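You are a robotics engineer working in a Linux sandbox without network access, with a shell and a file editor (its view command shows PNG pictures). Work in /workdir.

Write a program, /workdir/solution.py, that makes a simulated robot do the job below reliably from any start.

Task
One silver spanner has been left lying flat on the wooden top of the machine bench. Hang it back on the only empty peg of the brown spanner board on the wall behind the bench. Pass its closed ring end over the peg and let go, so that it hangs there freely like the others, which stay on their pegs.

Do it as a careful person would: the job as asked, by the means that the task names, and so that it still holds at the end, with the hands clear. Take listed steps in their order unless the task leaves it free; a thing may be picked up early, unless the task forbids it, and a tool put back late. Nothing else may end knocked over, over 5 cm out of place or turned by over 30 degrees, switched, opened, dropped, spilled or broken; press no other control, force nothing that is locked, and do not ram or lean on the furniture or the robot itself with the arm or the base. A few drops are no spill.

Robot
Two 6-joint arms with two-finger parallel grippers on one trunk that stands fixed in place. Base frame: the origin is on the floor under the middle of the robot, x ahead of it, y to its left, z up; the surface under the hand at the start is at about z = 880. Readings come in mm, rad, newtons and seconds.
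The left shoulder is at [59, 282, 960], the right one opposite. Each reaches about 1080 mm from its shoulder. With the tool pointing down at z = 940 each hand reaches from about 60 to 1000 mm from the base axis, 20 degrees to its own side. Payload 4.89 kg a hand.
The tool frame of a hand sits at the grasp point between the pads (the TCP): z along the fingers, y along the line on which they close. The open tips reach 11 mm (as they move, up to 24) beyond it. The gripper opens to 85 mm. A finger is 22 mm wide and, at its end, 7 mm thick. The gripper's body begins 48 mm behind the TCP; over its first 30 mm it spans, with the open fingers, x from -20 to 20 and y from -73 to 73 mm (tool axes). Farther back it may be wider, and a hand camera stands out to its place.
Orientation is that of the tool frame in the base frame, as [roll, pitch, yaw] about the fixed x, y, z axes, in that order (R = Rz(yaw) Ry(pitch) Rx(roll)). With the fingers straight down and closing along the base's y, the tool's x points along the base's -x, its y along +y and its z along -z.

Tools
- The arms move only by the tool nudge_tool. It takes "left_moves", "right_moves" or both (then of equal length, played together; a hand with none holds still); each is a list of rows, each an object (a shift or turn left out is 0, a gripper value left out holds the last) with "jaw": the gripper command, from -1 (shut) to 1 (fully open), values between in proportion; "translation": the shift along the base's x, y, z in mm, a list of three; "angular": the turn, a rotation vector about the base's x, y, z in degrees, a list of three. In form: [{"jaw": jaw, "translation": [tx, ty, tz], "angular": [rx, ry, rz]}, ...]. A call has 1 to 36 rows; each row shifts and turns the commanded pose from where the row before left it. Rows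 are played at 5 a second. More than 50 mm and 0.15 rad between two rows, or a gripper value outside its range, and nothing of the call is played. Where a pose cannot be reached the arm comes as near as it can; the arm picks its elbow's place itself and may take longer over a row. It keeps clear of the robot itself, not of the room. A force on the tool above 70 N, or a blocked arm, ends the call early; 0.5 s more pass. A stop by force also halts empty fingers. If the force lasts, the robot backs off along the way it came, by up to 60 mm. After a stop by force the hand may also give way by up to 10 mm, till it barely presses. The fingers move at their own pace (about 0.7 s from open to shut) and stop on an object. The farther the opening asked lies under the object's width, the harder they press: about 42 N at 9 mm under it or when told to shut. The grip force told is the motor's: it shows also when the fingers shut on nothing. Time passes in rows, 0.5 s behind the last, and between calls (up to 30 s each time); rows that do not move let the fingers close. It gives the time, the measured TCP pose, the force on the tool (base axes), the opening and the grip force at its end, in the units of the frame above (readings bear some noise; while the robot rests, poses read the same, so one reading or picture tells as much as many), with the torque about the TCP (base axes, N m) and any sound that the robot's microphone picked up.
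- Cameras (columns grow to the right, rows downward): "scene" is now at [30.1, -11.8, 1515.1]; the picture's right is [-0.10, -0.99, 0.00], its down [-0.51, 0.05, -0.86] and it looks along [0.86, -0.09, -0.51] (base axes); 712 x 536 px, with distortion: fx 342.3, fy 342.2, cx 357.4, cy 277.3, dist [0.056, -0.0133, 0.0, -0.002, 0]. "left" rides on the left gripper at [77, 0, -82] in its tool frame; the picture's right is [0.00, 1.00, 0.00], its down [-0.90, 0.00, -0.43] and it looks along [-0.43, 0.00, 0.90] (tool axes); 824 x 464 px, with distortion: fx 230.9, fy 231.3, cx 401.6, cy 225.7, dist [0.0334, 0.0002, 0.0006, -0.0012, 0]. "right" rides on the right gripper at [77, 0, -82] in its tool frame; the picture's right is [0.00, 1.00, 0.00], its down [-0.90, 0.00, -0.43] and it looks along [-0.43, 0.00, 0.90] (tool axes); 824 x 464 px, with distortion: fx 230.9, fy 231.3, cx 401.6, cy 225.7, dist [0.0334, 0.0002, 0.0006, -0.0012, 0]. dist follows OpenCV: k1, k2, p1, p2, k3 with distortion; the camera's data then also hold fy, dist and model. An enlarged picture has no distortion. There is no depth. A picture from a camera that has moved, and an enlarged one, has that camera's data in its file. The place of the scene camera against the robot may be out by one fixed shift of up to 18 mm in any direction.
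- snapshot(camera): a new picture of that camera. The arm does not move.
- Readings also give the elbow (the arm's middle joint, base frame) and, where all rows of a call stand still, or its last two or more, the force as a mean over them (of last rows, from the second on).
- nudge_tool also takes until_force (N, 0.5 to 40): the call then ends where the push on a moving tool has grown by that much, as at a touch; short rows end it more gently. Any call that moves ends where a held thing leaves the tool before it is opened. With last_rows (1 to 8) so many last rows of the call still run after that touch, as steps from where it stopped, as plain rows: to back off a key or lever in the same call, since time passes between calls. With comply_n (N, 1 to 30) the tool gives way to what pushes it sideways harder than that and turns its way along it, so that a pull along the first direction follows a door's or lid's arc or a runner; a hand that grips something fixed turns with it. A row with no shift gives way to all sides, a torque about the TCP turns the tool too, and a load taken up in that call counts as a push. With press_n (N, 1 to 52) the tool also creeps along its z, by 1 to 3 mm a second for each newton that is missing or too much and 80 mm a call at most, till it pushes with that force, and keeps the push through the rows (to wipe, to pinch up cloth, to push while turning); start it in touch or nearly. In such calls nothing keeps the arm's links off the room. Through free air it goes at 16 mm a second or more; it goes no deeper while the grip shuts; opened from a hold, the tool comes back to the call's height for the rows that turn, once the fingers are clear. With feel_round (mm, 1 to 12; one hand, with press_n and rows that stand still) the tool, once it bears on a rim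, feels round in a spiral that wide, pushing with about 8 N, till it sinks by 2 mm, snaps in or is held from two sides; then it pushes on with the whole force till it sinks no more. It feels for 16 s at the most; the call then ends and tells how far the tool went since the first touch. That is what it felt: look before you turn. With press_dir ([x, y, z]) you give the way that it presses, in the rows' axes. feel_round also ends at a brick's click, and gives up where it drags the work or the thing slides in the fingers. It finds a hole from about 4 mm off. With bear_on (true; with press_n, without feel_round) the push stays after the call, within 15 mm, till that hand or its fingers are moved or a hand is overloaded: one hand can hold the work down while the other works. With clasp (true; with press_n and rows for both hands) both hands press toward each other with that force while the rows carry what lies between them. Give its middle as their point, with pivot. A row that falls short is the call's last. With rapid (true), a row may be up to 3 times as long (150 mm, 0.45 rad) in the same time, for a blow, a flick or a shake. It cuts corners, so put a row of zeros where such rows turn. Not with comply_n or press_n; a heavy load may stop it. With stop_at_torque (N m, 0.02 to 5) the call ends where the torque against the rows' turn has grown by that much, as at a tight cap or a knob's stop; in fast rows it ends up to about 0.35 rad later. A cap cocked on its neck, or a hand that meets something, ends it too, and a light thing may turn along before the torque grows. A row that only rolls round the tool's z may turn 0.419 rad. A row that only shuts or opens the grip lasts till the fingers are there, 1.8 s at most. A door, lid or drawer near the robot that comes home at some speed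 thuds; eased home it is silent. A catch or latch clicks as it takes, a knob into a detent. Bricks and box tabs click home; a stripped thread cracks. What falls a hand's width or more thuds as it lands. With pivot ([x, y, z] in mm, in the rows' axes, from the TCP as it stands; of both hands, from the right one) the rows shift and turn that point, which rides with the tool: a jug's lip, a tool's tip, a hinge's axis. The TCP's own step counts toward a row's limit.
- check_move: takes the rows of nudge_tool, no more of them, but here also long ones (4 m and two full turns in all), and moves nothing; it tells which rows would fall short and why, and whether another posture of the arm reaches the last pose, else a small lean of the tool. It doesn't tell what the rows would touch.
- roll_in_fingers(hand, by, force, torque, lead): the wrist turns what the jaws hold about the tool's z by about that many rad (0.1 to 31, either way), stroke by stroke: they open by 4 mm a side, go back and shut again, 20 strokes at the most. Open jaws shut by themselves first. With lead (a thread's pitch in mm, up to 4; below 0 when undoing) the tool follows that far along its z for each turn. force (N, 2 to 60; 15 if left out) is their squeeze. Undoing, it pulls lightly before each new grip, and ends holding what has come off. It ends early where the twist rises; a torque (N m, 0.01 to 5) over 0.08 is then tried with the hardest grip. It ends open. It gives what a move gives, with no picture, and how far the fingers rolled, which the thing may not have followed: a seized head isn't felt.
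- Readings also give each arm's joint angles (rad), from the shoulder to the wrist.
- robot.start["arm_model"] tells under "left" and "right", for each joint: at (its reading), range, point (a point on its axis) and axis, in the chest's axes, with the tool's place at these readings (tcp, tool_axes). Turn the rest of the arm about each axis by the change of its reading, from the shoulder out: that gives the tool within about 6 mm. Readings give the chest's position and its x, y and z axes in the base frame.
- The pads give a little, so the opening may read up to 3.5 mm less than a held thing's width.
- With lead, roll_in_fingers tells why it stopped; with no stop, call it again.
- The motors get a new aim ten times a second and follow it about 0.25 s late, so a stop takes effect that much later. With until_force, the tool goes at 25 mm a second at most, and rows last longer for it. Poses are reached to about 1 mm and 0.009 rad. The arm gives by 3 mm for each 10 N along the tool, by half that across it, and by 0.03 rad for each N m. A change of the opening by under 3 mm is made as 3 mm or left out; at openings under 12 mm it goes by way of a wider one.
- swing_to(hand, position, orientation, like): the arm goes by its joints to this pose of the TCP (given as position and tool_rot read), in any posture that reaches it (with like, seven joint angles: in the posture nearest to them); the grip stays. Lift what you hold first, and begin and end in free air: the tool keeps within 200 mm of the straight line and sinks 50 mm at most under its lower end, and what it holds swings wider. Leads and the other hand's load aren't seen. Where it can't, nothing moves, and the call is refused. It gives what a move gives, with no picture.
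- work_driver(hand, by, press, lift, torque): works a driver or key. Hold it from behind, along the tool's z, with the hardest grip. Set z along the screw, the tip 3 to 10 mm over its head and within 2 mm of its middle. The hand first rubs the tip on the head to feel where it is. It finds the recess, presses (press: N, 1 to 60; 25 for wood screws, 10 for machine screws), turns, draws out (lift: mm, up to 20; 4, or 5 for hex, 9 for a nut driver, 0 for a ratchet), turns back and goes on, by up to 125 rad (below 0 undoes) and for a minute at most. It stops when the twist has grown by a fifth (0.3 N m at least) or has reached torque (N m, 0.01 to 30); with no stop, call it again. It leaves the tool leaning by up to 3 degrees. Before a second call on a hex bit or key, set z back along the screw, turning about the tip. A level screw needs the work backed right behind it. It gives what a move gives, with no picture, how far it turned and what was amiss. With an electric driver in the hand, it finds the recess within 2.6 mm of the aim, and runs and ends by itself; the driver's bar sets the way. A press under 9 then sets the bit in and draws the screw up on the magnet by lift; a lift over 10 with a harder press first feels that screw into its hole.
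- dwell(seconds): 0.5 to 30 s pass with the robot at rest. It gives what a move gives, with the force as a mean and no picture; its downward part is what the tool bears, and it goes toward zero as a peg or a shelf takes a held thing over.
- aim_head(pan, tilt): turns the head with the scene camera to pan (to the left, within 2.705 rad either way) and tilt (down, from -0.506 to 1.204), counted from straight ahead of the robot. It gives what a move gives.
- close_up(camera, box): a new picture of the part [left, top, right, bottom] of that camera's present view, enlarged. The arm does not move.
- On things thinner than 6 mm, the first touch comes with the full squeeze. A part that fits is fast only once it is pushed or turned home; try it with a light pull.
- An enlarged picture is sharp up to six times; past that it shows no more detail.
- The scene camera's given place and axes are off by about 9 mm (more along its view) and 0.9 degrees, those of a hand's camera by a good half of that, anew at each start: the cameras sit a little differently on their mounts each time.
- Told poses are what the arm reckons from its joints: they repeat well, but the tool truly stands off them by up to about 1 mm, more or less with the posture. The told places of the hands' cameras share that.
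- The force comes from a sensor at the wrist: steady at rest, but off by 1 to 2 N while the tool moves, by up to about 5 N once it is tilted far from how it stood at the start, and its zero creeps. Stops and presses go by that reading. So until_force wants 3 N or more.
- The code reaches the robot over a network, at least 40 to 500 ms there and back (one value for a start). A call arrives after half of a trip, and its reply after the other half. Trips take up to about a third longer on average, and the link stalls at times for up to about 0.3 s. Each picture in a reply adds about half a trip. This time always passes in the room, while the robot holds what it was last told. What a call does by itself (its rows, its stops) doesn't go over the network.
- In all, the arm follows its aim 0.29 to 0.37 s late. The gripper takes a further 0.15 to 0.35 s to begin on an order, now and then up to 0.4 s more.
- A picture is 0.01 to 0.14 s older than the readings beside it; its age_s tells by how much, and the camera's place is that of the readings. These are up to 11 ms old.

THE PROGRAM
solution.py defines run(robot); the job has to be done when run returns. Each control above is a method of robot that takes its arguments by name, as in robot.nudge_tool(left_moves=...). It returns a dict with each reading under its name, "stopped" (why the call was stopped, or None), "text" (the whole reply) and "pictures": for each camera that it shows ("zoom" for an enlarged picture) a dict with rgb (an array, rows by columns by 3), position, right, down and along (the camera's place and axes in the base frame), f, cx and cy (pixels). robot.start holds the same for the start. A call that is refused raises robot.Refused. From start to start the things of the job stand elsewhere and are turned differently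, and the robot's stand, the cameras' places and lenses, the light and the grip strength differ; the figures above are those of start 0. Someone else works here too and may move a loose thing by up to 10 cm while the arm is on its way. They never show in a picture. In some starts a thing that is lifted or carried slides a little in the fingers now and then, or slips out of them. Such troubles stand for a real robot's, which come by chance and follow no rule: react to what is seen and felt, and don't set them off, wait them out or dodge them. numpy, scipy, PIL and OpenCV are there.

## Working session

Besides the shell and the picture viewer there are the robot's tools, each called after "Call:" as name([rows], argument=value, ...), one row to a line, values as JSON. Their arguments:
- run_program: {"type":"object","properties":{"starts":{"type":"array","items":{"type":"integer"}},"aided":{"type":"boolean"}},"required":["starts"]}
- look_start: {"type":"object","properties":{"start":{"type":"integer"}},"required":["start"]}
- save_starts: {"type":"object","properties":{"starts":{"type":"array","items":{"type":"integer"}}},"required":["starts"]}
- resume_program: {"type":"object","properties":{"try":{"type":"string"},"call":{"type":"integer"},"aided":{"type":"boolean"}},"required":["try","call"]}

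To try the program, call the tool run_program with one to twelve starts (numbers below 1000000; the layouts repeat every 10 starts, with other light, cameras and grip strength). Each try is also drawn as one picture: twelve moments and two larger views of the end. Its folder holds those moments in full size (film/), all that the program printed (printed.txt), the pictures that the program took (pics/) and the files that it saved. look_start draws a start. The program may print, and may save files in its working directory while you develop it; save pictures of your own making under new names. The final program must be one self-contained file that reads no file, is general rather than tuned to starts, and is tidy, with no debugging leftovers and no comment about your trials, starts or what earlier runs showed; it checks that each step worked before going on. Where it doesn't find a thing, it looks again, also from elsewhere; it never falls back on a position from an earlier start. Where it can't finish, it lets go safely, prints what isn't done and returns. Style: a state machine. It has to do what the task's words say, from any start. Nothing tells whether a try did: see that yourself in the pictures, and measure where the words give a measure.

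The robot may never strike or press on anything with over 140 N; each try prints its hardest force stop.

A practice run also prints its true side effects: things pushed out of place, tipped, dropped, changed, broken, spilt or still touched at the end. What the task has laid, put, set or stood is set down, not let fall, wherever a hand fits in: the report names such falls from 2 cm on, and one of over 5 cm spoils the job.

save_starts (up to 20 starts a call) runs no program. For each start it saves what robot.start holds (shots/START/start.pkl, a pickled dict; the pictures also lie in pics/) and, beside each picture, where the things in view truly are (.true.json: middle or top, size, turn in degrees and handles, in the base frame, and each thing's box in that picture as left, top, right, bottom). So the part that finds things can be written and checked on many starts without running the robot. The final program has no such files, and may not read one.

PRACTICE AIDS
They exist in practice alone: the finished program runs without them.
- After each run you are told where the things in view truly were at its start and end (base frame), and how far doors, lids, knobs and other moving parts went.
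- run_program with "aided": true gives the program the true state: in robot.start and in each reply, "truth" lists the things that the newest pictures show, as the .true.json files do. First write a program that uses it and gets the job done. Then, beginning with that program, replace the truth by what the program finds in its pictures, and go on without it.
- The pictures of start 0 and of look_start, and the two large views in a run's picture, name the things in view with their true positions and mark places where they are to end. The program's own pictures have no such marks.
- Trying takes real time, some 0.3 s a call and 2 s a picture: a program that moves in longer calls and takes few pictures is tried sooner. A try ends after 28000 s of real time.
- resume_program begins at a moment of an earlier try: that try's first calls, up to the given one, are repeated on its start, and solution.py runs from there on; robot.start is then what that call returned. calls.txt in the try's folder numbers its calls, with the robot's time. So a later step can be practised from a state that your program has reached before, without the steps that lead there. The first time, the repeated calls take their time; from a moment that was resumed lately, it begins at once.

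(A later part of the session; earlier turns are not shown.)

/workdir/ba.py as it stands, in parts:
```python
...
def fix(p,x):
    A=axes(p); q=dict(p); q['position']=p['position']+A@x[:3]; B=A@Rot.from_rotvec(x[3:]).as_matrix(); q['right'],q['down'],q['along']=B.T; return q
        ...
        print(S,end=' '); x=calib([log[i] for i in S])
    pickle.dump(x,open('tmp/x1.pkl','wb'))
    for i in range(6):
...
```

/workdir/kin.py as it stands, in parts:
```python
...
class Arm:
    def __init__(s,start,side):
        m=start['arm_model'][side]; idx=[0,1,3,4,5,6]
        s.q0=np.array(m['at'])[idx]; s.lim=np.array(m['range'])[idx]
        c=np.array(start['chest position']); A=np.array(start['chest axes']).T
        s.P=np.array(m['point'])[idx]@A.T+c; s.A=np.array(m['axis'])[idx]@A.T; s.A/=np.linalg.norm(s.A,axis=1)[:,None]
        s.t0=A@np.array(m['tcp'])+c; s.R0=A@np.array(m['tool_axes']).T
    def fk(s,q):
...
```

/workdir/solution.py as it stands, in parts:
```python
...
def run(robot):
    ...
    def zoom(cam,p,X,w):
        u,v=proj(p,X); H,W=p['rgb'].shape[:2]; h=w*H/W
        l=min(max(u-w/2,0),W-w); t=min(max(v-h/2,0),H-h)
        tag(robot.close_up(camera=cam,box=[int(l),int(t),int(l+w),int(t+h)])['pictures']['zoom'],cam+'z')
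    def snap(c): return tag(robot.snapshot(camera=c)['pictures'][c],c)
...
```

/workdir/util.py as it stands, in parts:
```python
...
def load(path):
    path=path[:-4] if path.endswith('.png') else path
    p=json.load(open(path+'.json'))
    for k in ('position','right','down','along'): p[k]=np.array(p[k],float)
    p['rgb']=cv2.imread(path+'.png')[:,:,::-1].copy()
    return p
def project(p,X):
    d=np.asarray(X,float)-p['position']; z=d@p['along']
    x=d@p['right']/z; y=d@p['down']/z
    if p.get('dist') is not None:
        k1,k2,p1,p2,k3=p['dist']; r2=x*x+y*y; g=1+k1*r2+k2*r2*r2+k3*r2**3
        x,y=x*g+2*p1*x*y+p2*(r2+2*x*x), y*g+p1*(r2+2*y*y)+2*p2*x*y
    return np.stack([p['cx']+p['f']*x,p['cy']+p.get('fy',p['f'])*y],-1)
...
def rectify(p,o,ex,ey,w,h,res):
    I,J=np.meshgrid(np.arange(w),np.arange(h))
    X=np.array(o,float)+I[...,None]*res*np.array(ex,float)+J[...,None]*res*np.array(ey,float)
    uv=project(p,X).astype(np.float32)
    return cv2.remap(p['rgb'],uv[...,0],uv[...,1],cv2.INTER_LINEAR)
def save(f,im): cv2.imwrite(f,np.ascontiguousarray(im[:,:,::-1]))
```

```bash
cd /workdir; python3 -c "
from util import *
import pickle
from scipy.spatial.transform import Rotation as Rot
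log=pickle.load(open('runs/006_start1/log.pkl','rb'))
print([(i,p['cam']) for i,p in enumerate(log)])
ims=[]
for i in (1,3):
    p=log[i]; R=Rot.from_euler('xyz',p['rot']).as_matrix()
    ax=R[:,1] if i==1 else R[:,0]
    if ax@p['down']<0: ax=-ax
    res=0.22 if i==1 else 0.45
    W,H=760,720
    o=np.array(p['tcp'])-ax*H/2*res+R[:,2]*45
    im=rectify(p,o,-R[:,2],ax,W,H,res); im=(255*(im/255.)**0.5).astype(np.uint8)
    for k in range(-400,400,10 if i==1 else 20):
        y=int(H/2+k/res); cv2.line(im,(0,y),(12,y),(255,0,0)); cv2.putText(im,str(k),(14,y+4),0,.35,(255,0,0))
        x=int((45-k)/res); cv2.line(im,(x,H-12),(x,H),(255,0,0)); cv2.putText(im,str(k),(x-10,H-15),0,.35,(255,0,0))
    ims.append(im); print(p['w'],R.T@(p['position']-p['tcp']), np.sign(ax@R[:,0]))
save('tmp/a.png',np.hstack(ims))
r=lambda i:cv2.resize(log[i]['rgb'],(618,348))
save('tmp/b.png',np.vstack([np.hstack([r(i) for i in row]) for row in ((6,7,9),(10,12,14),(16,18,20))]))
"
```

```text
[(0, 'scene'), (1, 'scenez'), (2, 'scene'), (3, 'scenez'), (4, 'right'), (5, 'rightz'), (6, 'right'), (7, 'right'), (8, 'right'), (9, 'right'), (10, 'rightz'), (11, 'right'), (12, 'rightz'), (13, 'right'), (14, 'rightz'), (15, 'right'), (16, 'rightz'), (17, 'scene'), (18, 'scenez'), (19, 'right'), (20, 'rightz'), (21, 'right'), (22, 'right'), (23, 'scene'), (24, 'scenez')]
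23.7 [-11.47984906 332.79914716   0.56631939] 1.0
23.7 [331.83479988  10.87845351   1.36192415] 1.0
```

View /workdir/tmp/a.png

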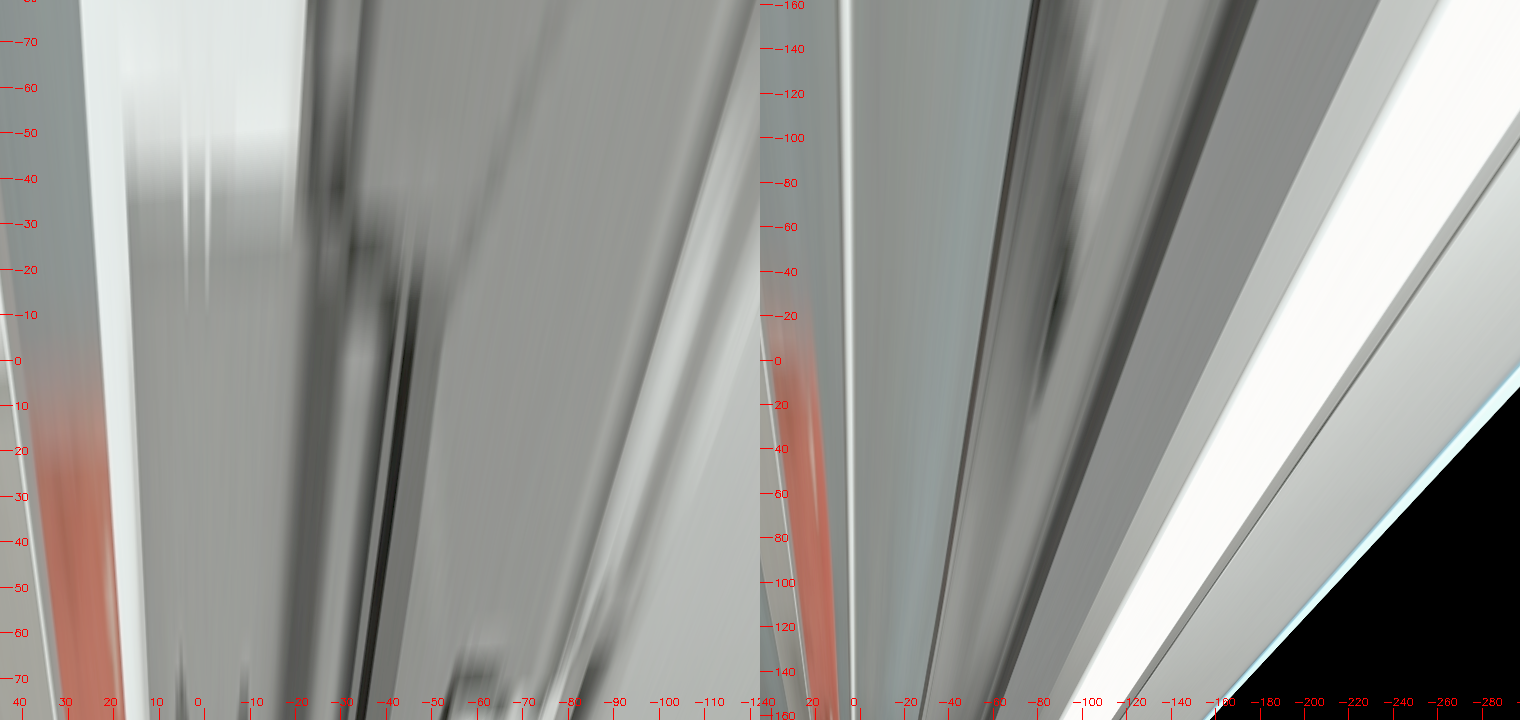

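View /workdir/tmp/b.png

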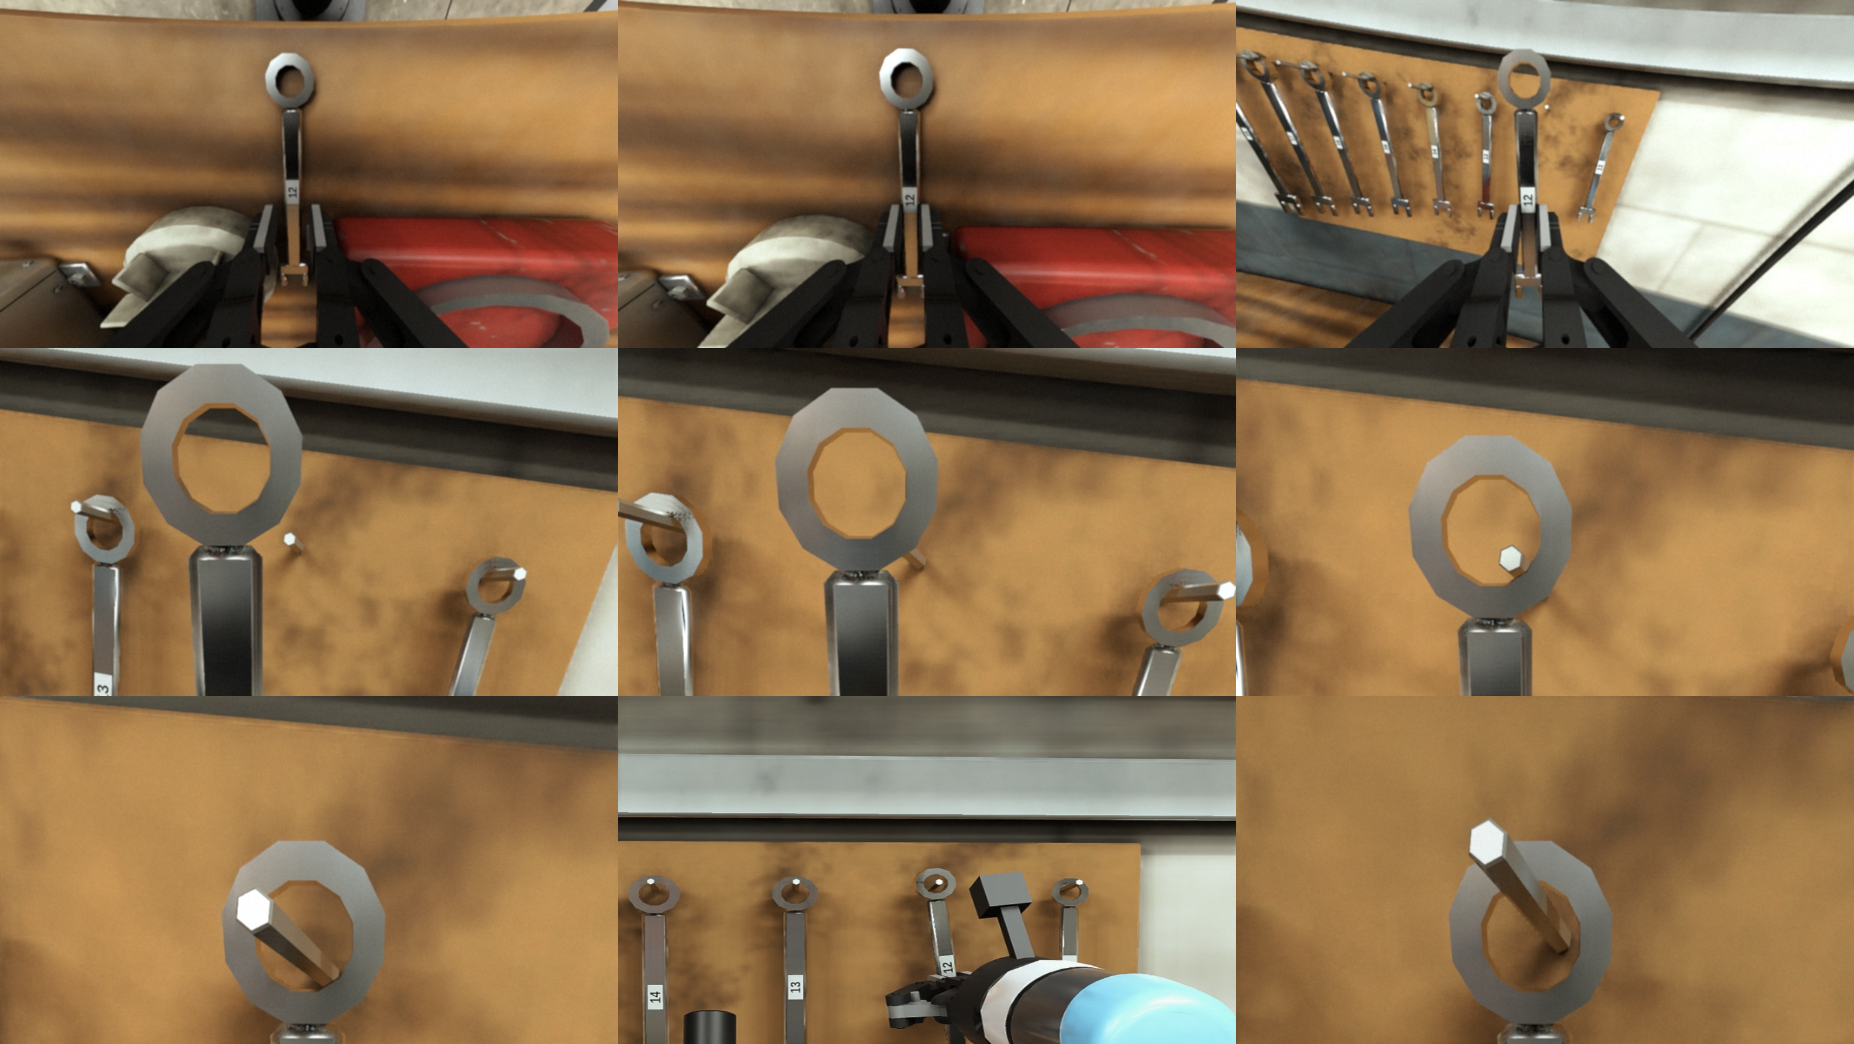

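```bash
cd /workdir; python3 -c "
from util import *
import pickle
from scipy.spatial.transform import Rotation as Rot
log=pickle.load(open('runs/006_start1/log.pkl','rb'))
ims=[]
for i in (3,1):
    p=log[i]; R=Rot.from_euler('xyz',p['rot']).as_matrix()
    ax=R[:,1] if i==3 else R[:,0]
    if ax@p['down']<0: ax=-ax
    res=0.22 if i==3 else 0.32
    W,H=700,660
    o=np.array(p['tcp'])-ax*H/2*res+R[:,2]*45
    im=rectify(p,o,-R[:,2],ax,W,H,res); im=(255*(im/255.)**0.6).astype(np.uint8)
    for k in range(-400,400,10 if i==3 else 20):
        y=int(H/2+k/res); cv2.line(im,(0,y),(12,y),(255,0,0)); cv2.putText(im,str(k),(14,y+4),0,.35,(255,0,0))
        x=int((45-k)/res); cv2.line(im,(x,H-12),(x,H),(255,0,0)); cv2.putText(im,str(k),(x-10,H-15),0,.35,(255,0,0))
    ims.append(im)
save('tmp/a.png',np.hstack(ims))
"
```

```text
(no output)
```

View /workdir/tmp/a.png

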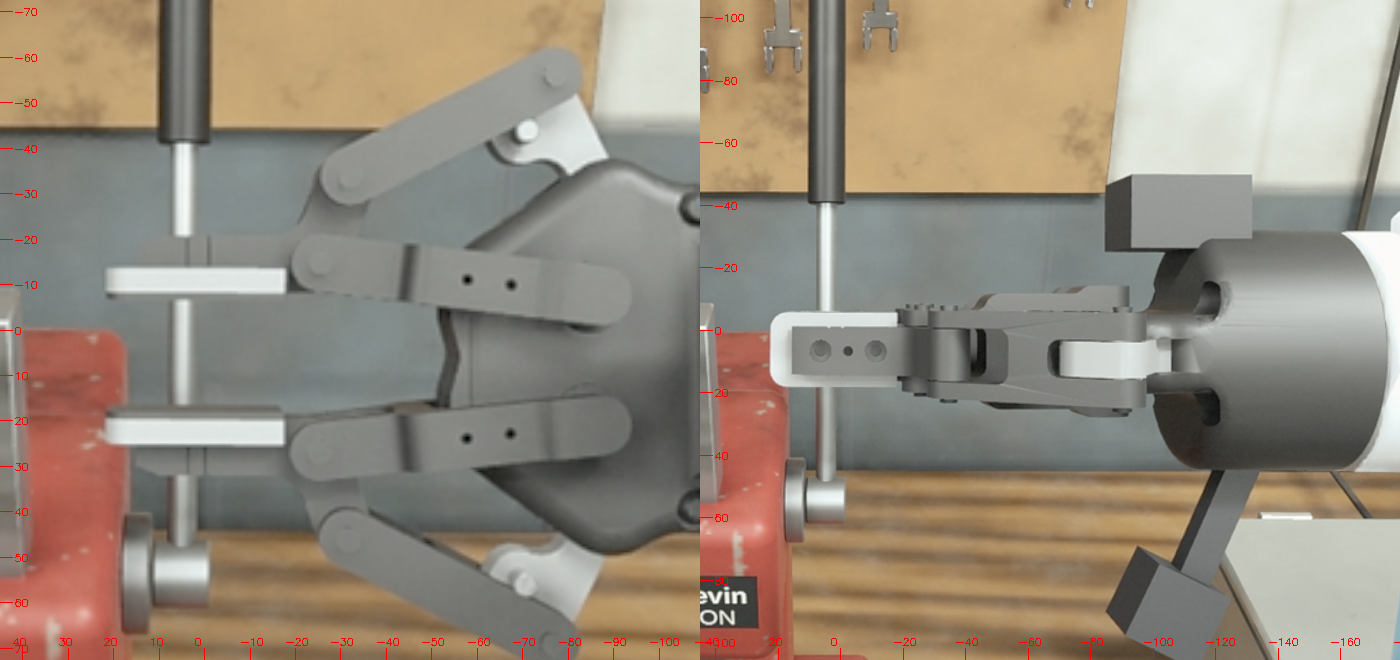

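```bash
cd /workdir; cat > tmp/c.py <<'EOF'
import sys; sys.path.insert(0,'.')
from ba import *
np.set_printoptions(precision=2,suppress=True,linewidth=160)
def toB(i,X):
    X=np.array(X,float)-[963,-115,0]; k=i%10
    if k==5:
        c=np.sqrt(.5); return np.stack([953+c*X[...,0]+c*X[...,1],-692-c*X[...,0]+c*X[...,1],X[...,2]],-1)
    return X+[963,-65 if k in(0,3) else -115,0]
def box(a,b): 
    r=np.random.rand(400,3); return np.array(a)+r*(np.array(b)-a)
reg=dict(board=box([987,-180,1220],[987,-60,1330]),wood=box([700,-200,880],[900,-100,880]),wall=box([995,-330,1300],[995,-280,1500]),grey=box([995,-200,950],[995,-80,1100]),red=box([415,20,915],[425,150,915]))
for i in range(20):
    p=pickle.load(open(f'shots/{i}/start.pkl','rb'))['pictures']['scene']; im=np.log(cv2.GaussianBlur(p['rgb'],(0,0),1).astype(np.float32)+6); out=[]
    for k,X in reg.items():
        uv=project(p,toB(i,X)).round().astype(int); c=im[uv[:,1].clip(0,535),uv[:,0].clip(0,711)]
        out.append(f"{k} {np.exp(np.median(c[:,1])):3.0f} rb {np.median(c[:,0]-c[:,2]):5.2f} rg {np.median(c[:,0]-c[:,1]):5.2f}")
    print(i,' | '.join(out))
x=pickle.load(open('tmp/x1.pkl','rb')); log=pickle.load(open('runs/006_start1/log.pkl','rb'))
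ims=[]
p=fix(log[5],x); ims.append(rectify(p,[290,-30,886],[1,0,0],[0,-1,0],1260,240,1/6))
p=fix(log[10],x); R=Rot.from_euler('xyz',p['rot']).as_matrix(); o=p['tcp']+R@[103,-20,18.3]
ims.append(rectify(p,o,-R[:,0],R[:,1],1260,240,1/6))
for im in ims:
    for k in range(0,1260,60): cv2.line(im,(k,0),(k,10),(0,255,0)); cv2.putText(im,str(k//6),(k+2,20),0,.35,(0,255,0))
save('tmp/a.png',np.vstack(ims))
# zoom convention
a,b=log[9],log[10]; k=b['f']/a['f']
U,V=np.meshgrid(np.arange(824.),np.arange(b['rgb'].shape[0])); d=b['along']+((U-b['cx'])/b['f'])[...,None]*b['right']+((V-b['cy'])/b['f'])[...,None]*b['down']
uv=project(a,a['position']+100*d).astype(np.float32); w=cv2.remap(a['rgb'],uv[...,0],uv[...,1],cv2.INTER_CUBIC)
g=lambda i:cv2.GaussianBlur(cv2.cvtColor(i,cv2.COLOR_RGB2GRAY).astype(np.float32),(0,0),2)
print(k,cv2.findTransformECC(g(w),g(b['rgb']),np.eye(2,3,dtype=np.float32),cv2.MOTION_TRANSLATION)[1][:,2], [k for k in b])
EOF
python3 tmp/c.py
```

```text
0 board 135 rb  0.85 rg  0.32 | wood  78 rb  0.91 rg  0.41 | wall 230 rb  0.06 rg  0.00 | grey  90 rb  0.01 rg -0.02 | red  70 rb  0.56 rg  0.42
1 board 138 rb  0.78 rg  0.26 | wood  74 rb  0.86 rg  0.35 | wall 226 rb  0.03 rg -0.03 | grey  88 rb -0.07 rg -0.09 | red  71 rb  0.41 rg  0.30
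2 board  86 rb  0.92 rg  0.35 | wood  51 rb  0.89 rg  0.35 | wall 171 rb  0.13 rg  0.00 | grey  54 rb -0.02 rg -0.08 | red  39 rb  1.19 rg  0.93
3 board 123 rb  0.93 rg  0.34 | wood  75 rb  0.97 rg  0.41 | wall 216 rb  0.15 rg  0.01 | grey  83 rb  0.09 rg -0.01 | red  79 rb  0.58 rg  0.40
4 board  99 rb  0.88 rg  0.35 | wood  54 rb  0.88 rg  0.38 | wall 188 rb  0.12 rg  0.02 | grey  64 rb -0.03 rg -0.06 | red  50 rb  0.40 rg  0.31
5 board 122 rb  0.79 rg  0.31 | wood  80 rb  0.83 rg  0.38 | wall 215 rb -0.02 rg -0.01 | grey  78 rb -0.04 rg -0.04 | red  57 rb  0.55 rg  0.47
6 board  97 rb  0.91 rg  0.36 | wood  47 rb  0.93 rg  0.41 | wall 178 rb  0.13 rg  0.03 | grey  61 rb  0.02 rg -0.02 | red  59 rb  0.36 rg  0.28
7 board  94 rb  0.82 rg  0.34 | wood  52 rb  0.82 rg  0.35 | wall 174 rb  0.07 rg  0.00 | grey  59 rb -0.12 rg -0.10 | red  48 rb  1.02 rg  0.86
8 board 109 rb  0.86 rg  0.32 | wood  63 rb  0.83 rg  0.34 | wall 209 rb  0.10 rg -0.01 | grey  70 rb -0.06 rg -0.09 | red  60 rb  1.02 rg  0.84
9 board  87 rb  1.07 rg  0.46 | wood  50 rb  1.06 rg  0.47 | wall 168 rb  0.28 rg  0.11 | grey  54 rb  0.13 rg  0.04 | red  51 rb  0.54 rg  0.38
10 board 127 rb  0.79 rg  0.27 | wood  66 rb  0.83 rg  0.34 | wall 213 rb  0.05 rg -0.04 | grey  87 rb -0.08 rg -0.11 | red  42 rb  1.32 rg  1.03
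11 board 109 rb  0.94 rg  0.35 | wood  54 rb  0.94 rg  0.39 | wall 208 rb  0.15 rg  0.01 | grey  67 rb  0.05 rg -0.03 | red  56 rb  1.12 rg  0.88
12 board 107 rb  0.96 rg  0.38 | wood  54 rb  0.95 rg  0.42 | wall 190 rb  0.19 rg  0.05 | grey  70 rb  0.06 rg -0.02 | red  49 rb  1.09 rg  0.87
13 board  87 rb  0.95 rg  0.39 | wood  47 rb  0.95 rg  0.41 | wall 170 rb  0.16 rg  0.04 | grey  57 rb  0.02 rg -0.03 | red  44 rb  0.62 rg  0.48
14 board 123 rb  0.91 rg  0.36 | wood  69 rb  0.92 rg  0.42 | wall 222 rb  0.12 rg  0.01 | grey  80 rb  0.05 rg  0.00 | red  69 rb  1.08 rg  0.89
15 board 127 rb -0.58 rg -0.43 | wood  55 rb  0.93 rg  0.42 | wall  72 rb  0.14 rg  0.06 | grey  64 rb  0.02 rg -0.02 | red  58 rb  0.95 rg  0.76
16 board 126 rb  0.91 rg  0.33 | wood  62 rb  0.96 rg  0.42 | wall 218 rb  0.11 rg  0.01 | grey  79 rb  0.05 rg -0.02 | red  69 rb  1.08 rg  0.86
17 board 103 rb  0.81 rg  0.33 | wood  49 rb  0.78 rg  0.35 | wall 192 rb  0.06 rg  0.00 | grey  66 rb -0.13 rg -0.10 | red  43 rb  1.04 rg  0.89
18 board 103 rb  0.93 rg  0.37 | wood  54 rb  0.92 rg  0.41 | wall 195 rb  0.15 rg  0.03 | grey  65 rb  0.02 rg -0.03 | red  46 rb  1.23 rg  0.98
19 board  94 rb  0.86 rg  0.36 | wood  49 rb  0.82 rg  0.36 | wall 178 rb  0.09 rg  0.02 | grey  60 rb -0.07 rg -0.07 | red  43 rb  0.94 rg  0.81
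3.0796881766998703 [0.89 0.73] ['position', 'right', 'down', 'along', 'f', 'cx', 'cy', 'age_s', 'rgb', 'tcp', 'rot', 'w', 'cam']
```

View /workdir/tmp/a.png

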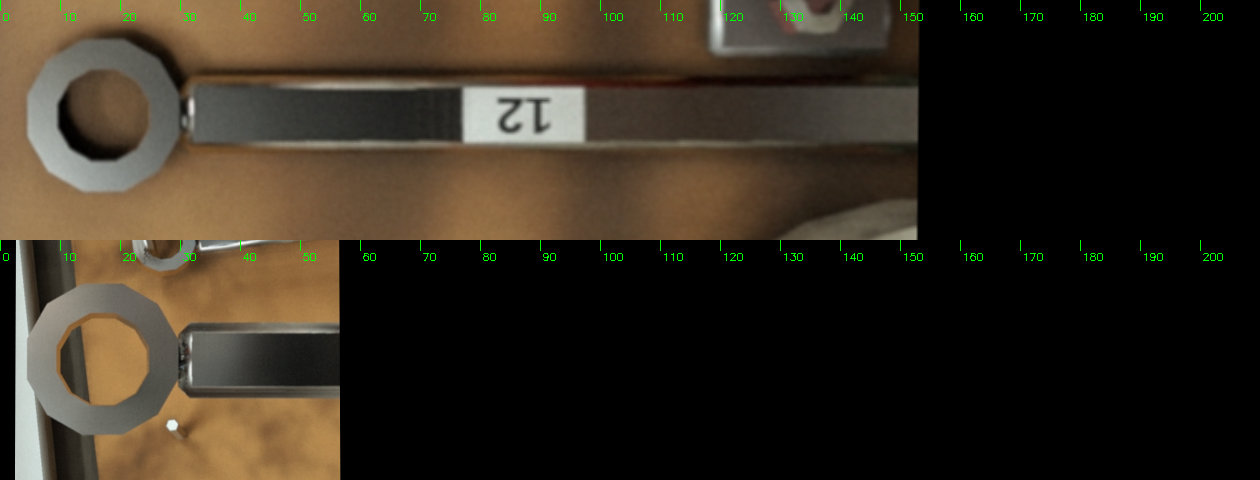

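```bash
cd /workdir; cat > solution.py <<'EOF'
"""Hang the loose spanner on the empty peg of the spanner board.

Lengths are in mm and poses are 4 x 4 matrices in the robot's base frame, unless named otherwise.

Bench frame:   origin on the floor under the middle of the board's face, x into the wall, z up.
Spanner frame: origin in the middle of the ring, x from the jaw toward the ring, z through the ring
               and away from the viewer.
"""
import collections
import itertools

import cv2
import numpy as np
from scipy import fft, ndimage
from scipy.optimize import least_squares
from scipy.spatial.transform import Rotation

# ------------------------------------------------------------------ the workplace, in the bench frame

BENCH_TOP = 880.0
BOARD_HALF_WIDTH, BOARD_BOTTOM, BOARD_TOP = 347.5, 1200.0, 1580.0
PEG_ROOTS = np.array([[0.0, y, 1539.5] for y in np.linspace(297.5, -297.5, 8)])
PEG_AXIS = np.array([-np.cos(np.radians(10)), 0.0, np.sin(np.radians(10))])    # from root to tip
PEG_LENGTH, PEG_RADIUS = 50.0, 2.5
HANG_DEPTH = 27.0                                   # how far from the peg's tip the ring is left

# What is bolted in place: boxes (x0, x1, y0, y1, z0, z1) and rods (end, end, radius).
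MACHINE_BOXES = np.array([
    (-583, -303, -122.5, 87.5, 880, 915),           # press: foot
    (-572, -418, -94, 59, 880, 925),                # press: work ring
    (-578, -548, -142, 107, 880, 891),              # press: front bolts
    (-338, -308, -142, 107, 880, 891),              # press: rear bolts
    (-398, -303, -53, 18, 880, 1220),               # press: column
    (-533, -388, -63, 28, 1120, 1222),              # press: head
    (-478, -428, -77, -60, 1145, 1195),             # press: lever boss
    (-515, -481, -35, 0, 1050, 1305),               # press: ram
    (-558, -340, -652, -343, 880, 1086),            # bath
    (-576, -340, -668, -327, 880, 945),             # bath: controls and bolts
    (-550, -521, -562, -433, 880, 1128),            # bath: handle
    (-560, -190, -1300, -745, 880, 1250),           # oven
    (-640, 0, 345, 620, 880, 1620),                 # drill press
    (0, 100, -3000, 3000, 0, 3000),                 # wall and board
    (-70, 100, -3000, 3000, 1595, 1720),            # cable duct
    (-300, 100, -3000, 3000, 1740, 3000),           # shelf
], float)
MACHINE_RODS = [
    ((-453, -80, 1170), (-453, -60, 1170), 16),     # press: lever hub
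    ((-453, -85.5, 1170), (-383, -85.5, 1326), 8),  # press: lever
    ((-383, -85.5, 1326), (-320, -85.5, 1475), 15),  # press: lever grip
]
# Where loose things stand or hang; the hand enters these only after a close look.
CROWDED_BOXES = np.array([
    (-715, 0, -3000, 3000, 0, 975),                 # on the bench
    (-320, -150, -780, -580, 880, 1060),            # behind the bath
    (-52, 0, -350, 350, 1200, 1580),                # on the board
], float)
# Flat places on which the spanner may lie: middles of the patches that one picture covers.
SEARCH_SPOTS = [(x, y, BENCH_TOP) for x in (-560, -250) for y in (-200, -560, 180)]
ROBOT_BOXES = np.array([(-150, 120, -230, 230, 0, 1060), (-120, 100, -100, 100, 0, 1620)], float)

# ------------------------------------------------------------------ the spanner and the hand

RING_OUTER, RING_INNER, HALF_THICK = 12.9, 7.8, 3.5
SHANK_HALF_WIDTH = 6.2
SPANNER_MIDDLE = np.array([-83.0, 0.0, 0.0])
FINGERTIP = 24.2                                    # beyond the TCP, when nearly shut
FULL_OPENING = 85.0
HOVER = 125.0                                       # fingertips this far over a grasp clear the bench
UP = np.array([0.0, 0.0, 1.0])


class Setback(Exception):
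    """A step did not work out."""


# ------------------------------------------------------------------ geometry

def unit(v):
    return v / np.linalg.norm(v, axis=-1, keepdims=True)


def pose(position=(0, 0, 0), turn=(0, 0, 0)):
    """Poses from positions and rotation vectors in degrees."""
    position, turn = np.broadcast_arrays(np.asarray(position, float), np.asarray(turn, float))
    out = np.zeros(position.shape[:-1] + (4, 4))
    matrices = Rotation.from_rotvec(np.radians(turn).reshape(-1, 3)).as_matrix()
    out[..., :3, :3] = matrices.reshape(position.shape + (3,))
    out[..., :3, 3], out[..., 3, 3] = position, 1
    return out


def pose_from_axes(position, x, z):
    """The pose with this z axis whose x axis is as near to x as it can be."""
    z = unit(np.asarray(z, float))
    y = unit(np.cross(z, x))
    out = np.eye(4)
    out[:3] = np.column_stack([np.cross(y, z), y, z, position])
    return out


def place(frame, points):
    """Points given in a frame (or in each of many frames), in the frame's parent."""
    points = np.asarray(points, float)
    origin = frame[..., :3, 3] if points.ndim == 1 else frame[..., None, :3, 3]
    return points @ np.swapaxes(frame[..., :3, :3], -1, -2) + origin


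def shifted(frame, shift):
    return pose(shift) @ frame


def difference(a, b):
    """Shift and rotation vector (rad) that take pose a to pose b."""
    turn = b[..., :3, :3] @ np.swapaxes(a[..., :3, :3], -1, -2)
    return b[..., :3, 3] - a[..., :3, 3], Rotation.from_matrix(turn).as_rotvec()


def box_distance(points, boxes):
    """Signed distance of each point to the nearest box."""
    nearest = np.full(points.shape[:-1], np.inf)
    for box in boxes:
        x, y, z = (np.maximum(box[2 * i] - points[..., i], points[..., i] - box[2 * i + 1]) for i in range(3))
        outside = np.sqrt(np.maximum(x, 0) ** 2 + np.maximum(y, 0) ** 2 + np.maximum(z, 0) ** 2)
        nearest = np.minimum(nearest, outside + np.minimum(np.maximum(np.maximum(x, y), z), 0))
    return nearest


def machine_distance(points):
    """Distance of points in the bench frame to the nearest fixed machine."""
    nearest = box_distance(points, MACHINE_BOXES)
    for a, b, radius in MACHINE_RODS:
        a, along = np.array(a, float), np.subtract(b, a, dtype=float)
        share = np.clip((points - a) @ along / (along @ along), 0, 1)
        nearest = np.minimum(nearest, np.linalg.norm(points - a - share[..., None] * along, axis=-1) - radius)
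    return nearest


def climb(score, start, spread, rounds=12, samples=160):
    """Maximise a score that takes many parameter rows at once (cross-entropy method)."""
    random = np.random.default_rng(0)
    best = mean = np.asarray(start, float)
    spread = np.asarray(spread, float)
    cover = np.eye(len(best))
    for _ in range(rounds):
        trials = mean + spread * random.multivariate_normal(np.zeros(len(best)), cover, samples)
        trials[0] = best
        elite = trials[np.argsort(score(trials))[-samples // 8:]]
        steps = (elite - mean) / np.maximum(spread, 1e-9)
        cover = 0.3 * cover + 0.7 * steps.T @ steps / len(elite)
        best, mean = elite[-1], elite.mean(axis=0)
    return best


# ------------------------------------------------------------------ pictures

class View:
    """A picture with its camera, corrected by the camera's mount error if that is known."""

    def __init__(self, picture, mount=np.eye(4), finger_line=np.inf):
        self.rgb = picture["rgb"]
        self.pose = pose_from_axes(picture["position"], picture["right"], picture["along"]) @ mount
        self.origin = self.pose[:3, 3]
        self.focal = np.array([picture["f"], picture.get("fy", picture["f"])])
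        self.centre = np.array([picture["cx"], picture["cy"]]) - 0.5
        self.dist = np.array(picture.get("dist", np.zeros(5)), float)
        self.finger_line = finger_line              # below this slope the fingers hide the scene
        self.edge_fields = {}

    def project(self, points):
        """Pixels of points, and whether the picture shows them."""
        local = (points - self.origin) @ self.pose[:3, :3]
        depth = np.maximum(local[..., 2], 1e-3)
        x, y = np.clip(local[..., 0] / depth, -3, 3), np.clip(local[..., 1] / depth, -3, 3)
        k1, k2, p1, p2, k3 = self.dist
        r2 = x * x + y * y
        gain = 1 + r2 * (k1 + r2 * (k2 + r2 * k3))
        u = (x * gain + 2 * p1 * x * y + p2 * (r2 + 2 * x * x)) * self.focal[0] + self.centre[0]
        v = (y * gain + p1 * (r2 + 2 * y * y) + 2 * p2 * x * y) * self.focal[1] + self.centre[1]
        rows, columns = self.rgb.shape[:2]
        seen = ((local[..., 2] > 1) & (r2 < 4) & (y < self.finger_line)
                & (u > 1) & (u < columns - 2) & (v > 1) & (v < rows - 2))
        return np.stack([u, v], axis=-1), seen

    def rays(self, pixels):
        """Unit directions, in the camera's own axes, through pixels."""
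        flat = (np.asarray(pixels, float).reshape(-1, 1, 2) - self.centre) / self.focal
        flat = cv2.undistortPoints(flat, np.eye(3), self.dist)[:, 0]
        return unit(np.column_stack([flat, np.ones(len(flat))]))

    def sample(self, image, points):
        """An image's values where points appear (zero where they don't), and where they do."""
        pixels, seen = self.project(points)
        flat = np.where(seen[..., None], pixels, -9).reshape(-1, 2).astype(np.float32)
        count = len(flat)
        grid = np.pad(flat, ((0, -count % 1024), (0, 0))).reshape(-1, 1024, 2)
        values = cv2.remap(image, grid, None, cv2.INTER_LINEAR).reshape(grid.size // 2, -1)[:count]
        return values.reshape(seen.shape + image.shape[2:]), seen

    def pixel_size(self, point):
        return (point - self.origin) @ self.pose[:3, 2] / self.focal[0]

    def warmth(self, blur=1.0):
        """Log ratio of red to blue: high on wood, board and red paint, low on pale and grey things."""
        rgb = cv2.GaussianBlur(self.rgb.astype(np.float32), (0, 0), blur) + 6
        return np.log(rgb[..., 0] / rgb[..., 2])

    def edges(self, points, tangents, spread=0):
        """How clearly (-1 to 1) an edge runs through each point along its tangent, and which are seen."""
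        if 0 not in self.edge_fields:
            self.edge_fields[0] = edge_field(self.rgb)
        if spread not in self.edge_fields:
            self.edge_fields[spread] = cv2.GaussianBlur(self.edge_fields[0], (0, 0), spread)
        field, seen = self.sample(self.edge_fields[spread], points)
        step = self.project(points + tangents)[0] - self.project(points)[0]
        du, dv = step[..., 0], step[..., 1]
        response = field[..., 0] * (dv * dv - du * du) - field[..., 1] * 2 * du * dv
        return response / (du * du + dv * dv + 1e-9), seen


def edge_field(rgb):
    """Sharp colour edges as doubled-angle vectors whose length saturates toward 1."""
    image = np.log(cv2.GaussianBlur(rgb.astype(np.float32), (0, 0), 0.9) + 20)
    image -= cv2.GaussianBlur(image, (0, 0), 4)
    gx, gy = (cv2.Sobel(image, cv2.CV_32F, dx, 1 - dx) / 8 for dx in (1, 0))
    strength = np.sqrt((gx * gx + gy * gy).mean(axis=2))
    scale = 1 / (strength * (strength + 0.03) + 1e-9)
    return np.dstack([(gx * gx - gy * gy).mean(axis=2) * scale, (2 * gx * gy).mean(axis=2) * scale])


def calibrate_mount(views):
    """The hand camera's true pose in its told one, from features seen in several views.

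    Returns the pose and the number of matches that agree with it.
    """
    sift, features = cv2.SIFT_create(contrastThreshold=0.02), []
    for view in views:
        grey = cv2.cvtColor(view.rgb, cv2.COLOR_RGB2GRAY)
        above_fingers = np.zeros_like(grey)
        above_fingers[:int(view.centre[1]) + 15] = 1
        spots, looks = sift.detectAndCompute(grey, above_fingers)
        if len(spots) > 10:
            features.append((view, view.rays([np.subtract(spot.pt, 0.25) for spot in spots]), looks))
    pairs = []
    for (a, rays_a, looks_a), (b, rays_b, looks_b) in itertools.combinations(features, 2):
        matches = [best for best, second in cv2.BFMatcher().knnMatch(looks_a, looks_b, k=2)
                   if best.distance < 0.75 * second.distance]
        pairs.append((a, b, rays_a[[m.queryIdx for m in matches]], rays_b[[m.trainIdx for m in matches]]))

    def misses(error):
        """How far, in pixels, the two rays of each match are from meeting."""
        mount, out = pose(error[:3], error[3:]), [np.zeros(0)]
        for a, b, rays_a, rays_b in pairs:
            pose_a, pose_b = a.pose @ mount, b.pose @ mount
            base = unit(pose_b[:3, 3] - pose_a[:3, 3])
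            rays_a, rays_b = rays_a @ pose_a[:3, :3].T, rays_b @ pose_b[:3, :3].T
            normal_a, normal_b = np.cross(base, rays_a), np.cross(base, rays_b)
            size = np.sqrt((normal_a ** 2 + normal_b ** 2).sum(axis=1) + 1e-6)
            out.append((normal_a * rays_b).sum(axis=1) / size * a.focal[0])
        return np.concatenate(out)

    error, likely = np.zeros(6), np.array([10, 10, 10, 1, 1, 1.0])
    for tolerance in (4, 1.5, 0.5):
        error = least_squares(lambda e: np.r_[misses(e), e / likely], error, x_scale=likely,
                              bounds=(-2.5 * likely, 2.5 * likely), loss="cauchy", f_scale=tolerance).x
    return pose(error[:3], error[3:]), int((abs(misses(error)) < 0.7).sum())


# ------------------------------------------------------------------ finding the board and its pegs

def board_outline(margin, count):
    """Points round the board's outline, a margin outside it, in the bench frame; one row a side."""
    half, low, high = BOARD_HALF_WIDTH + margin, BOARD_BOTTOM - margin, BOARD_TOP + margin
    corners = np.array([(0, -half, low), (0, half, low), (0, half, high), (0, -half, high)])
    share = np.linspace(0.06, 0.94, count)[:, None]
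    return np.stack([a + share * (b - a) for a, b in zip(corners, np.roll(corners, -1, axis=0))])


def board_contrast(view, brown, frames, margin, count):
    """For each frame and side of the board: brown just inside the outline, and not outside (0 to 1)."""
    (inner, seen_in), (outer, seen_out) = (
        view.sample(brown, place(frames, board_outline(m, count).reshape(-1, 3))) for m in (-margin, margin))
    return ((inner - outer) * (seen_in & seen_out)).reshape(-1, 4, count).mean(axis=2)


def brown_mask(view):
    return np.clip((view.warmth(0.7) - 0.3) / 0.35, 0, 1)


def fit_board(view, guess, spread, margins):
    """Refine a bench frame on the board's outline; returns it and the contrast of each side."""
    brown = brown_mask(view)
    middle = pose((0, 0, (BOARD_BOTTOM + BOARD_TOP) / 2))

    def frames(rows):
        return guess @ middle @ pose(rows[..., :3], rows[..., 3:]) @ np.linalg.inv(middle)

    best, spread = np.zeros(6), np.array(spread, float)
    for margin in margins:
        soft = cv2.GaussianBlur(brown, (0, 0), max(0.7, 0.8 * margin / view.pixel_size(place(guess @ middle, UP))))
        best = climb(lambda rows: board_contrast(view, soft, frames(rows), margin, 30).sum(axis=1),
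                     best, spread * margin / margins[0], rounds=15)
    level = frames(best * (1, 1, 0, 0, 0, 1))
    return level, board_contrast(view, brown, frames(best)[None], 3 * margins[-1], 30)[0]


def find_board(view):
    """A rough bench frame from a picture of the head's camera, or None."""
    ranges, bearings, headings = np.meshgrid(np.arange(650, 1500, 30.0), np.radians(np.arange(-80, 80, 1.5)),
                                             np.arange(-70, 71, 10.0), indexing="ij")
    zero = np.zeros_like(ranges)
    frames = pose(np.stack([ranges * np.cos(bearings), ranges * np.sin(bearings), zero], axis=-1),
                  np.stack([zero, zero, headings], axis=-1)).reshape(-1, 4, 4)
    brown = cv2.GaussianBlur(brown_mask(view), (0, 0), 2)
    rough = frames[np.argmax(board_contrast(view, brown, frames, 30, 7).sum(axis=1))]
    frame, (bottom, left, top, right) = fit_board(view, rough, (30, 30, 15, 0.7, 0.7, 6), (20, 10, 5, 2.5))
    return frame if min(bottom, top, max(left, right)) > 0.5 else None


def hung_evidence(view, bench):
    """For each peg, how clearly the two edges of a shank run down below it (nan if out of sight)."""
    drop = np.linspace(25, 115, 30)
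    aside, half_width = (grid.reshape(-1, 1) for grid in np.meshgrid(np.arange(-9, 9.1, 0.5), np.arange(4, 10, 0.5)))
    evidence = []
    for root in PEG_ROOTS:
        ring = root + (PEG_LENGTH - HANG_DEPTH) * PEG_AXIS
        sides = []
        for sign in (-1, 1):
            offsets = np.stack(np.broadcast_arrays(0.0, aside + sign * half_width, -drop), axis=-1)
            response, seen = view.edges(place(bench, ring + offsets), UP)
            sides.append(response.mean(axis=1) if seen.mean() > 0.9 else np.nan)
        evidence.append(np.max(np.minimum(*sides)))
    return np.array(evidence)


def find_peg_tip(view, expected, within):
    """The direction in which the peg's pale end face is seen, near where it is expected."""
    size = view.pixel_size(expected)
    blue = np.log(view.rgb[..., 2].astype(np.float32) + 20)
    radius = PEG_RADIUS / size
    blobs = cv2.GaussianBlur(blue, (0, 0), 0.55 * radius) - cv2.GaussianBlur(blue, (0, 0), 1.1 * radius)
    rows, columns = np.indices(blue.shape)
    u, v = view.project(expected)[0]
    blobs[np.hypot(columns - u, rows - v) > within / size] = -1
    row, column = np.unravel_index(np.argmax(blobs), blobs.shape)
    if blobs[row, column] < 0.15:
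        raise Setback("the peg's tip is not to be seen")
    near = np.hypot(columns - column, rows - row) < 1.6 * radius
    face = near & (blue > (blue[row, column] + np.percentile(blue[near], 25)) / 2)
    return view.pose[:3, :3] @ view.rays([columns[face].mean(), rows[face].mean()])[0]


def meet(origins, directions):
    """The point nearest to several rays, and its greatest distance from them."""
    across = [np.eye(3) - np.outer(d, d) for d in directions]
    point = np.linalg.solve(sum(across), sum(a @ o for a, o in zip(across, origins)))
    return point, max(np.linalg.norm(a @ (point - o)) for a, o in zip(across, origins))


# ------------------------------------------------------------------ finding the spanner

def spanner_edges():
    """Points and tangents on the spanner's upper edges, and a mask for each of its parts."""
    def circle(radius, count):
        angles = np.linspace(0, 2 * np.pi, count, endpoint=False)
        cos, sin, zero = np.cos(angles), np.sin(angles), np.zeros(count)
        return np.column_stack([radius * cos, radius * sin, zero - HALF_THICK, -sin, cos, zero])

    def lines(a, b, count):
        """A line and its mirror image across the spanner's long axis."""
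        points = np.linspace(a, b, count)
        one = np.hstack([points, np.tile(unit(points[-1] - points[0]), (count, 1))])
        return np.vstack([one, one * (1, -1, 1, 1, -1, 1)])

    parts = {
        "ring": np.vstack([circle(RING_OUTER, 36), circle(RING_INNER, 28)]),
        "shank": np.vstack([lines((-17, 4.7, -2.5), (-146, 4.7, -2.5), 26),
                            lines((-19, SHANK_HALF_WIDTH, -1), (-144, SHANK_HALF_WIDTH, -1), 14)]),
        "label": np.vstack([lines((x, 1, -2.5), (x, 3.5, -2.5), 3) for x in (-59.6, -80.0)]),
        "jaw": np.vstack([lines((-152, 12.4, -2), (-177, 12.4, -2), 8), lines((-164, 8.3, -2), (-177, 8.3, -2), 5),
                          lines((-161, 1, -2.5), (-161, 7, -2.5), 3), lines((-148.5, 8, -2), (-148.5, 11, -2), 2)]),
    }
    names = np.concatenate([[name] * len(rows) for name, rows in parts.items()])
    rows = np.vstack(list(parts.values()))
    return rows[:, :3], rows[:, 3:], {name: names == name for name in parts}


EDGE_POINTS, EDGE_TANGENTS, EDGE_PARTS = spanner_edges()


def spanner_response(views, frames, spread=0):
    """The edge response at each model point for each frame, summed over views, and how many see it."""
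    points = place(frames, EDGE_POINTS)
    tangents = place(frames, EDGE_POINTS + EDGE_TANGENTS) - points
    results = [view.edges(points, tangents, spread) for view in views]
    return sum(response for response, _ in results), sum(seen.astype(int) for _, seen in results)


def fit_spanner(views, guess, spread, pivot=SPANNER_MIDDLE):
    """Refine the spanner's pose; returns it and the mean edge response of each part that is seen."""
    def frames(rows):
        return guess @ pose(pivot) @ pose(rows[..., :3], rows[..., 3:]) @ pose(-np.asarray(pivot))

    best, spread = np.zeros(6), np.array(spread, float)
    size = min(view.pixel_size(guess[:3, 3]) for view in views)
    for share in (1, 0.4, 0.15):
        blur = round(float(0.5 * share * max(spread[:2]) / size), 1)
        best = climb(lambda rows: spanner_response(views, frames(rows), blur)[0].sum(axis=1),
                     best, spread * share, rounds=8)
    response, seen = spanner_response(views, frames(best))
    return frames(best), {name: response[part].sum() / max(seen[part].sum(), 1) for name, part in EDGE_PARTS.items()}


def is_spanner(parts):
    return parts["ring"] > 0.2 and parts["shank"] > 0.2 and parts["ring"] + parts["shank"] > 0.55


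def detect_spanner(view, spot, reach=330, cell=1.25):
    """Search the level plane through a spot for the spanner; returns its pose or None."""
    count = fft.next_fast_len(int(2 * reach / cell))
    steps = (np.arange(count) - count // 2) * cell
    plane = spot + np.stack(np.broadcast_arrays(steps[None, :], steps[:, None], 2 * HALF_THICK - 1), axis=-1)
    top_view, seen = view.sample(cv2.GaussianBlur(view.rgb, (0, 0), 0.5), plane)
    field = edge_field(top_view) * ndimage.binary_erosion(seen, iterations=5)[..., None]
    field = cv2.GaussianBlur(field, (0, 0), 0.8)
    spectrum = fft.fft2(field[..., 0] + 1j * field[..., 1])
    peaks = []
    for heading in np.radians(np.arange(0, 360, 2.0)):
        frame = pose_from_axes(np.zeros(3), (np.cos(heading), np.sin(heading), 0), -UP)
        cells = np.round(place(frame, EDGE_POINTS - SPANNER_MIDDLE) / cell).astype(int) % count
        tangents = place(frame, EDGE_TANGENTS)
        template = np.zeros((count, count), np.complex64)
        np.add.at(template, (cells[:, 1], cells[:, 0]), -(tangents[:, 0] + 1j * tangents[:, 1]) ** 2)
        match = fft.ifft2(spectrum * np.conj(fft.fft2(template))).real
        row, column = np.unravel_index(np.argmax(match), match.shape)
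        middle = spot + (steps[column], steps[row], HALF_THICK)
        peaks.append((match[row, column], shifted(frame @ pose(-SPANNER_MIDDLE), middle)))
    peaks.sort(key=lambda peak: -peak[0])
    tried = []
    for _, guess in peaks:
        if len(tried) < 5 and all(np.linalg.norm(guess[:3, 3] - other[:3, 3]) > 12 for other in tried):
            tried.append(guess)
    fits = [fit_spanner([view], guess, (2, 2, 3, 0, 0, 1.5)) for guess in tried]
    frame, parts = max(fits, key=lambda fit: fit[1]["ring"] + fit[1]["shank"] + fit[1]["jaw"])
    print("detect", [({k: round(v, 2) for k, v in p.items()}, f[:3, 3].round()) for f, p in fits[:2]])
    return frame if is_spanner(parts) else None


class Clutter:
    """The loose things round a spot: the space that looks pale, not like wood or paint, in every view."""

    CELL, REACH, HEIGHT = 2.0, 170, 110

    def __init__(self, views, spot, wood_warmth, spanner=None):
        steps = np.arange(-self.REACH, self.REACH, self.CELL)
        self.corner = np.array([spot[0] - self.REACH, spot[1] - self.REACH, spot[2] + self.CELL])
        cells = self.corner + np.stack(np.meshgrid(steps + self.REACH, steps + self.REACH,
                                                   np.arange(0, self.HEIGHT, self.CELL), indexing="ij"), axis=-1)
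        filled, witnessed = np.ones(cells.shape[:3], bool), np.zeros(cells.shape[:3], bool)
        for view in views:
            pale = ndimage.binary_opening(view.warmth(1.2) < wood_warmth - 0.42, iterations=2)
            pale, seen = view.sample(fill_small_holes(pale, 45 / view.pixel_size(spot)).astype(np.float32), cells)
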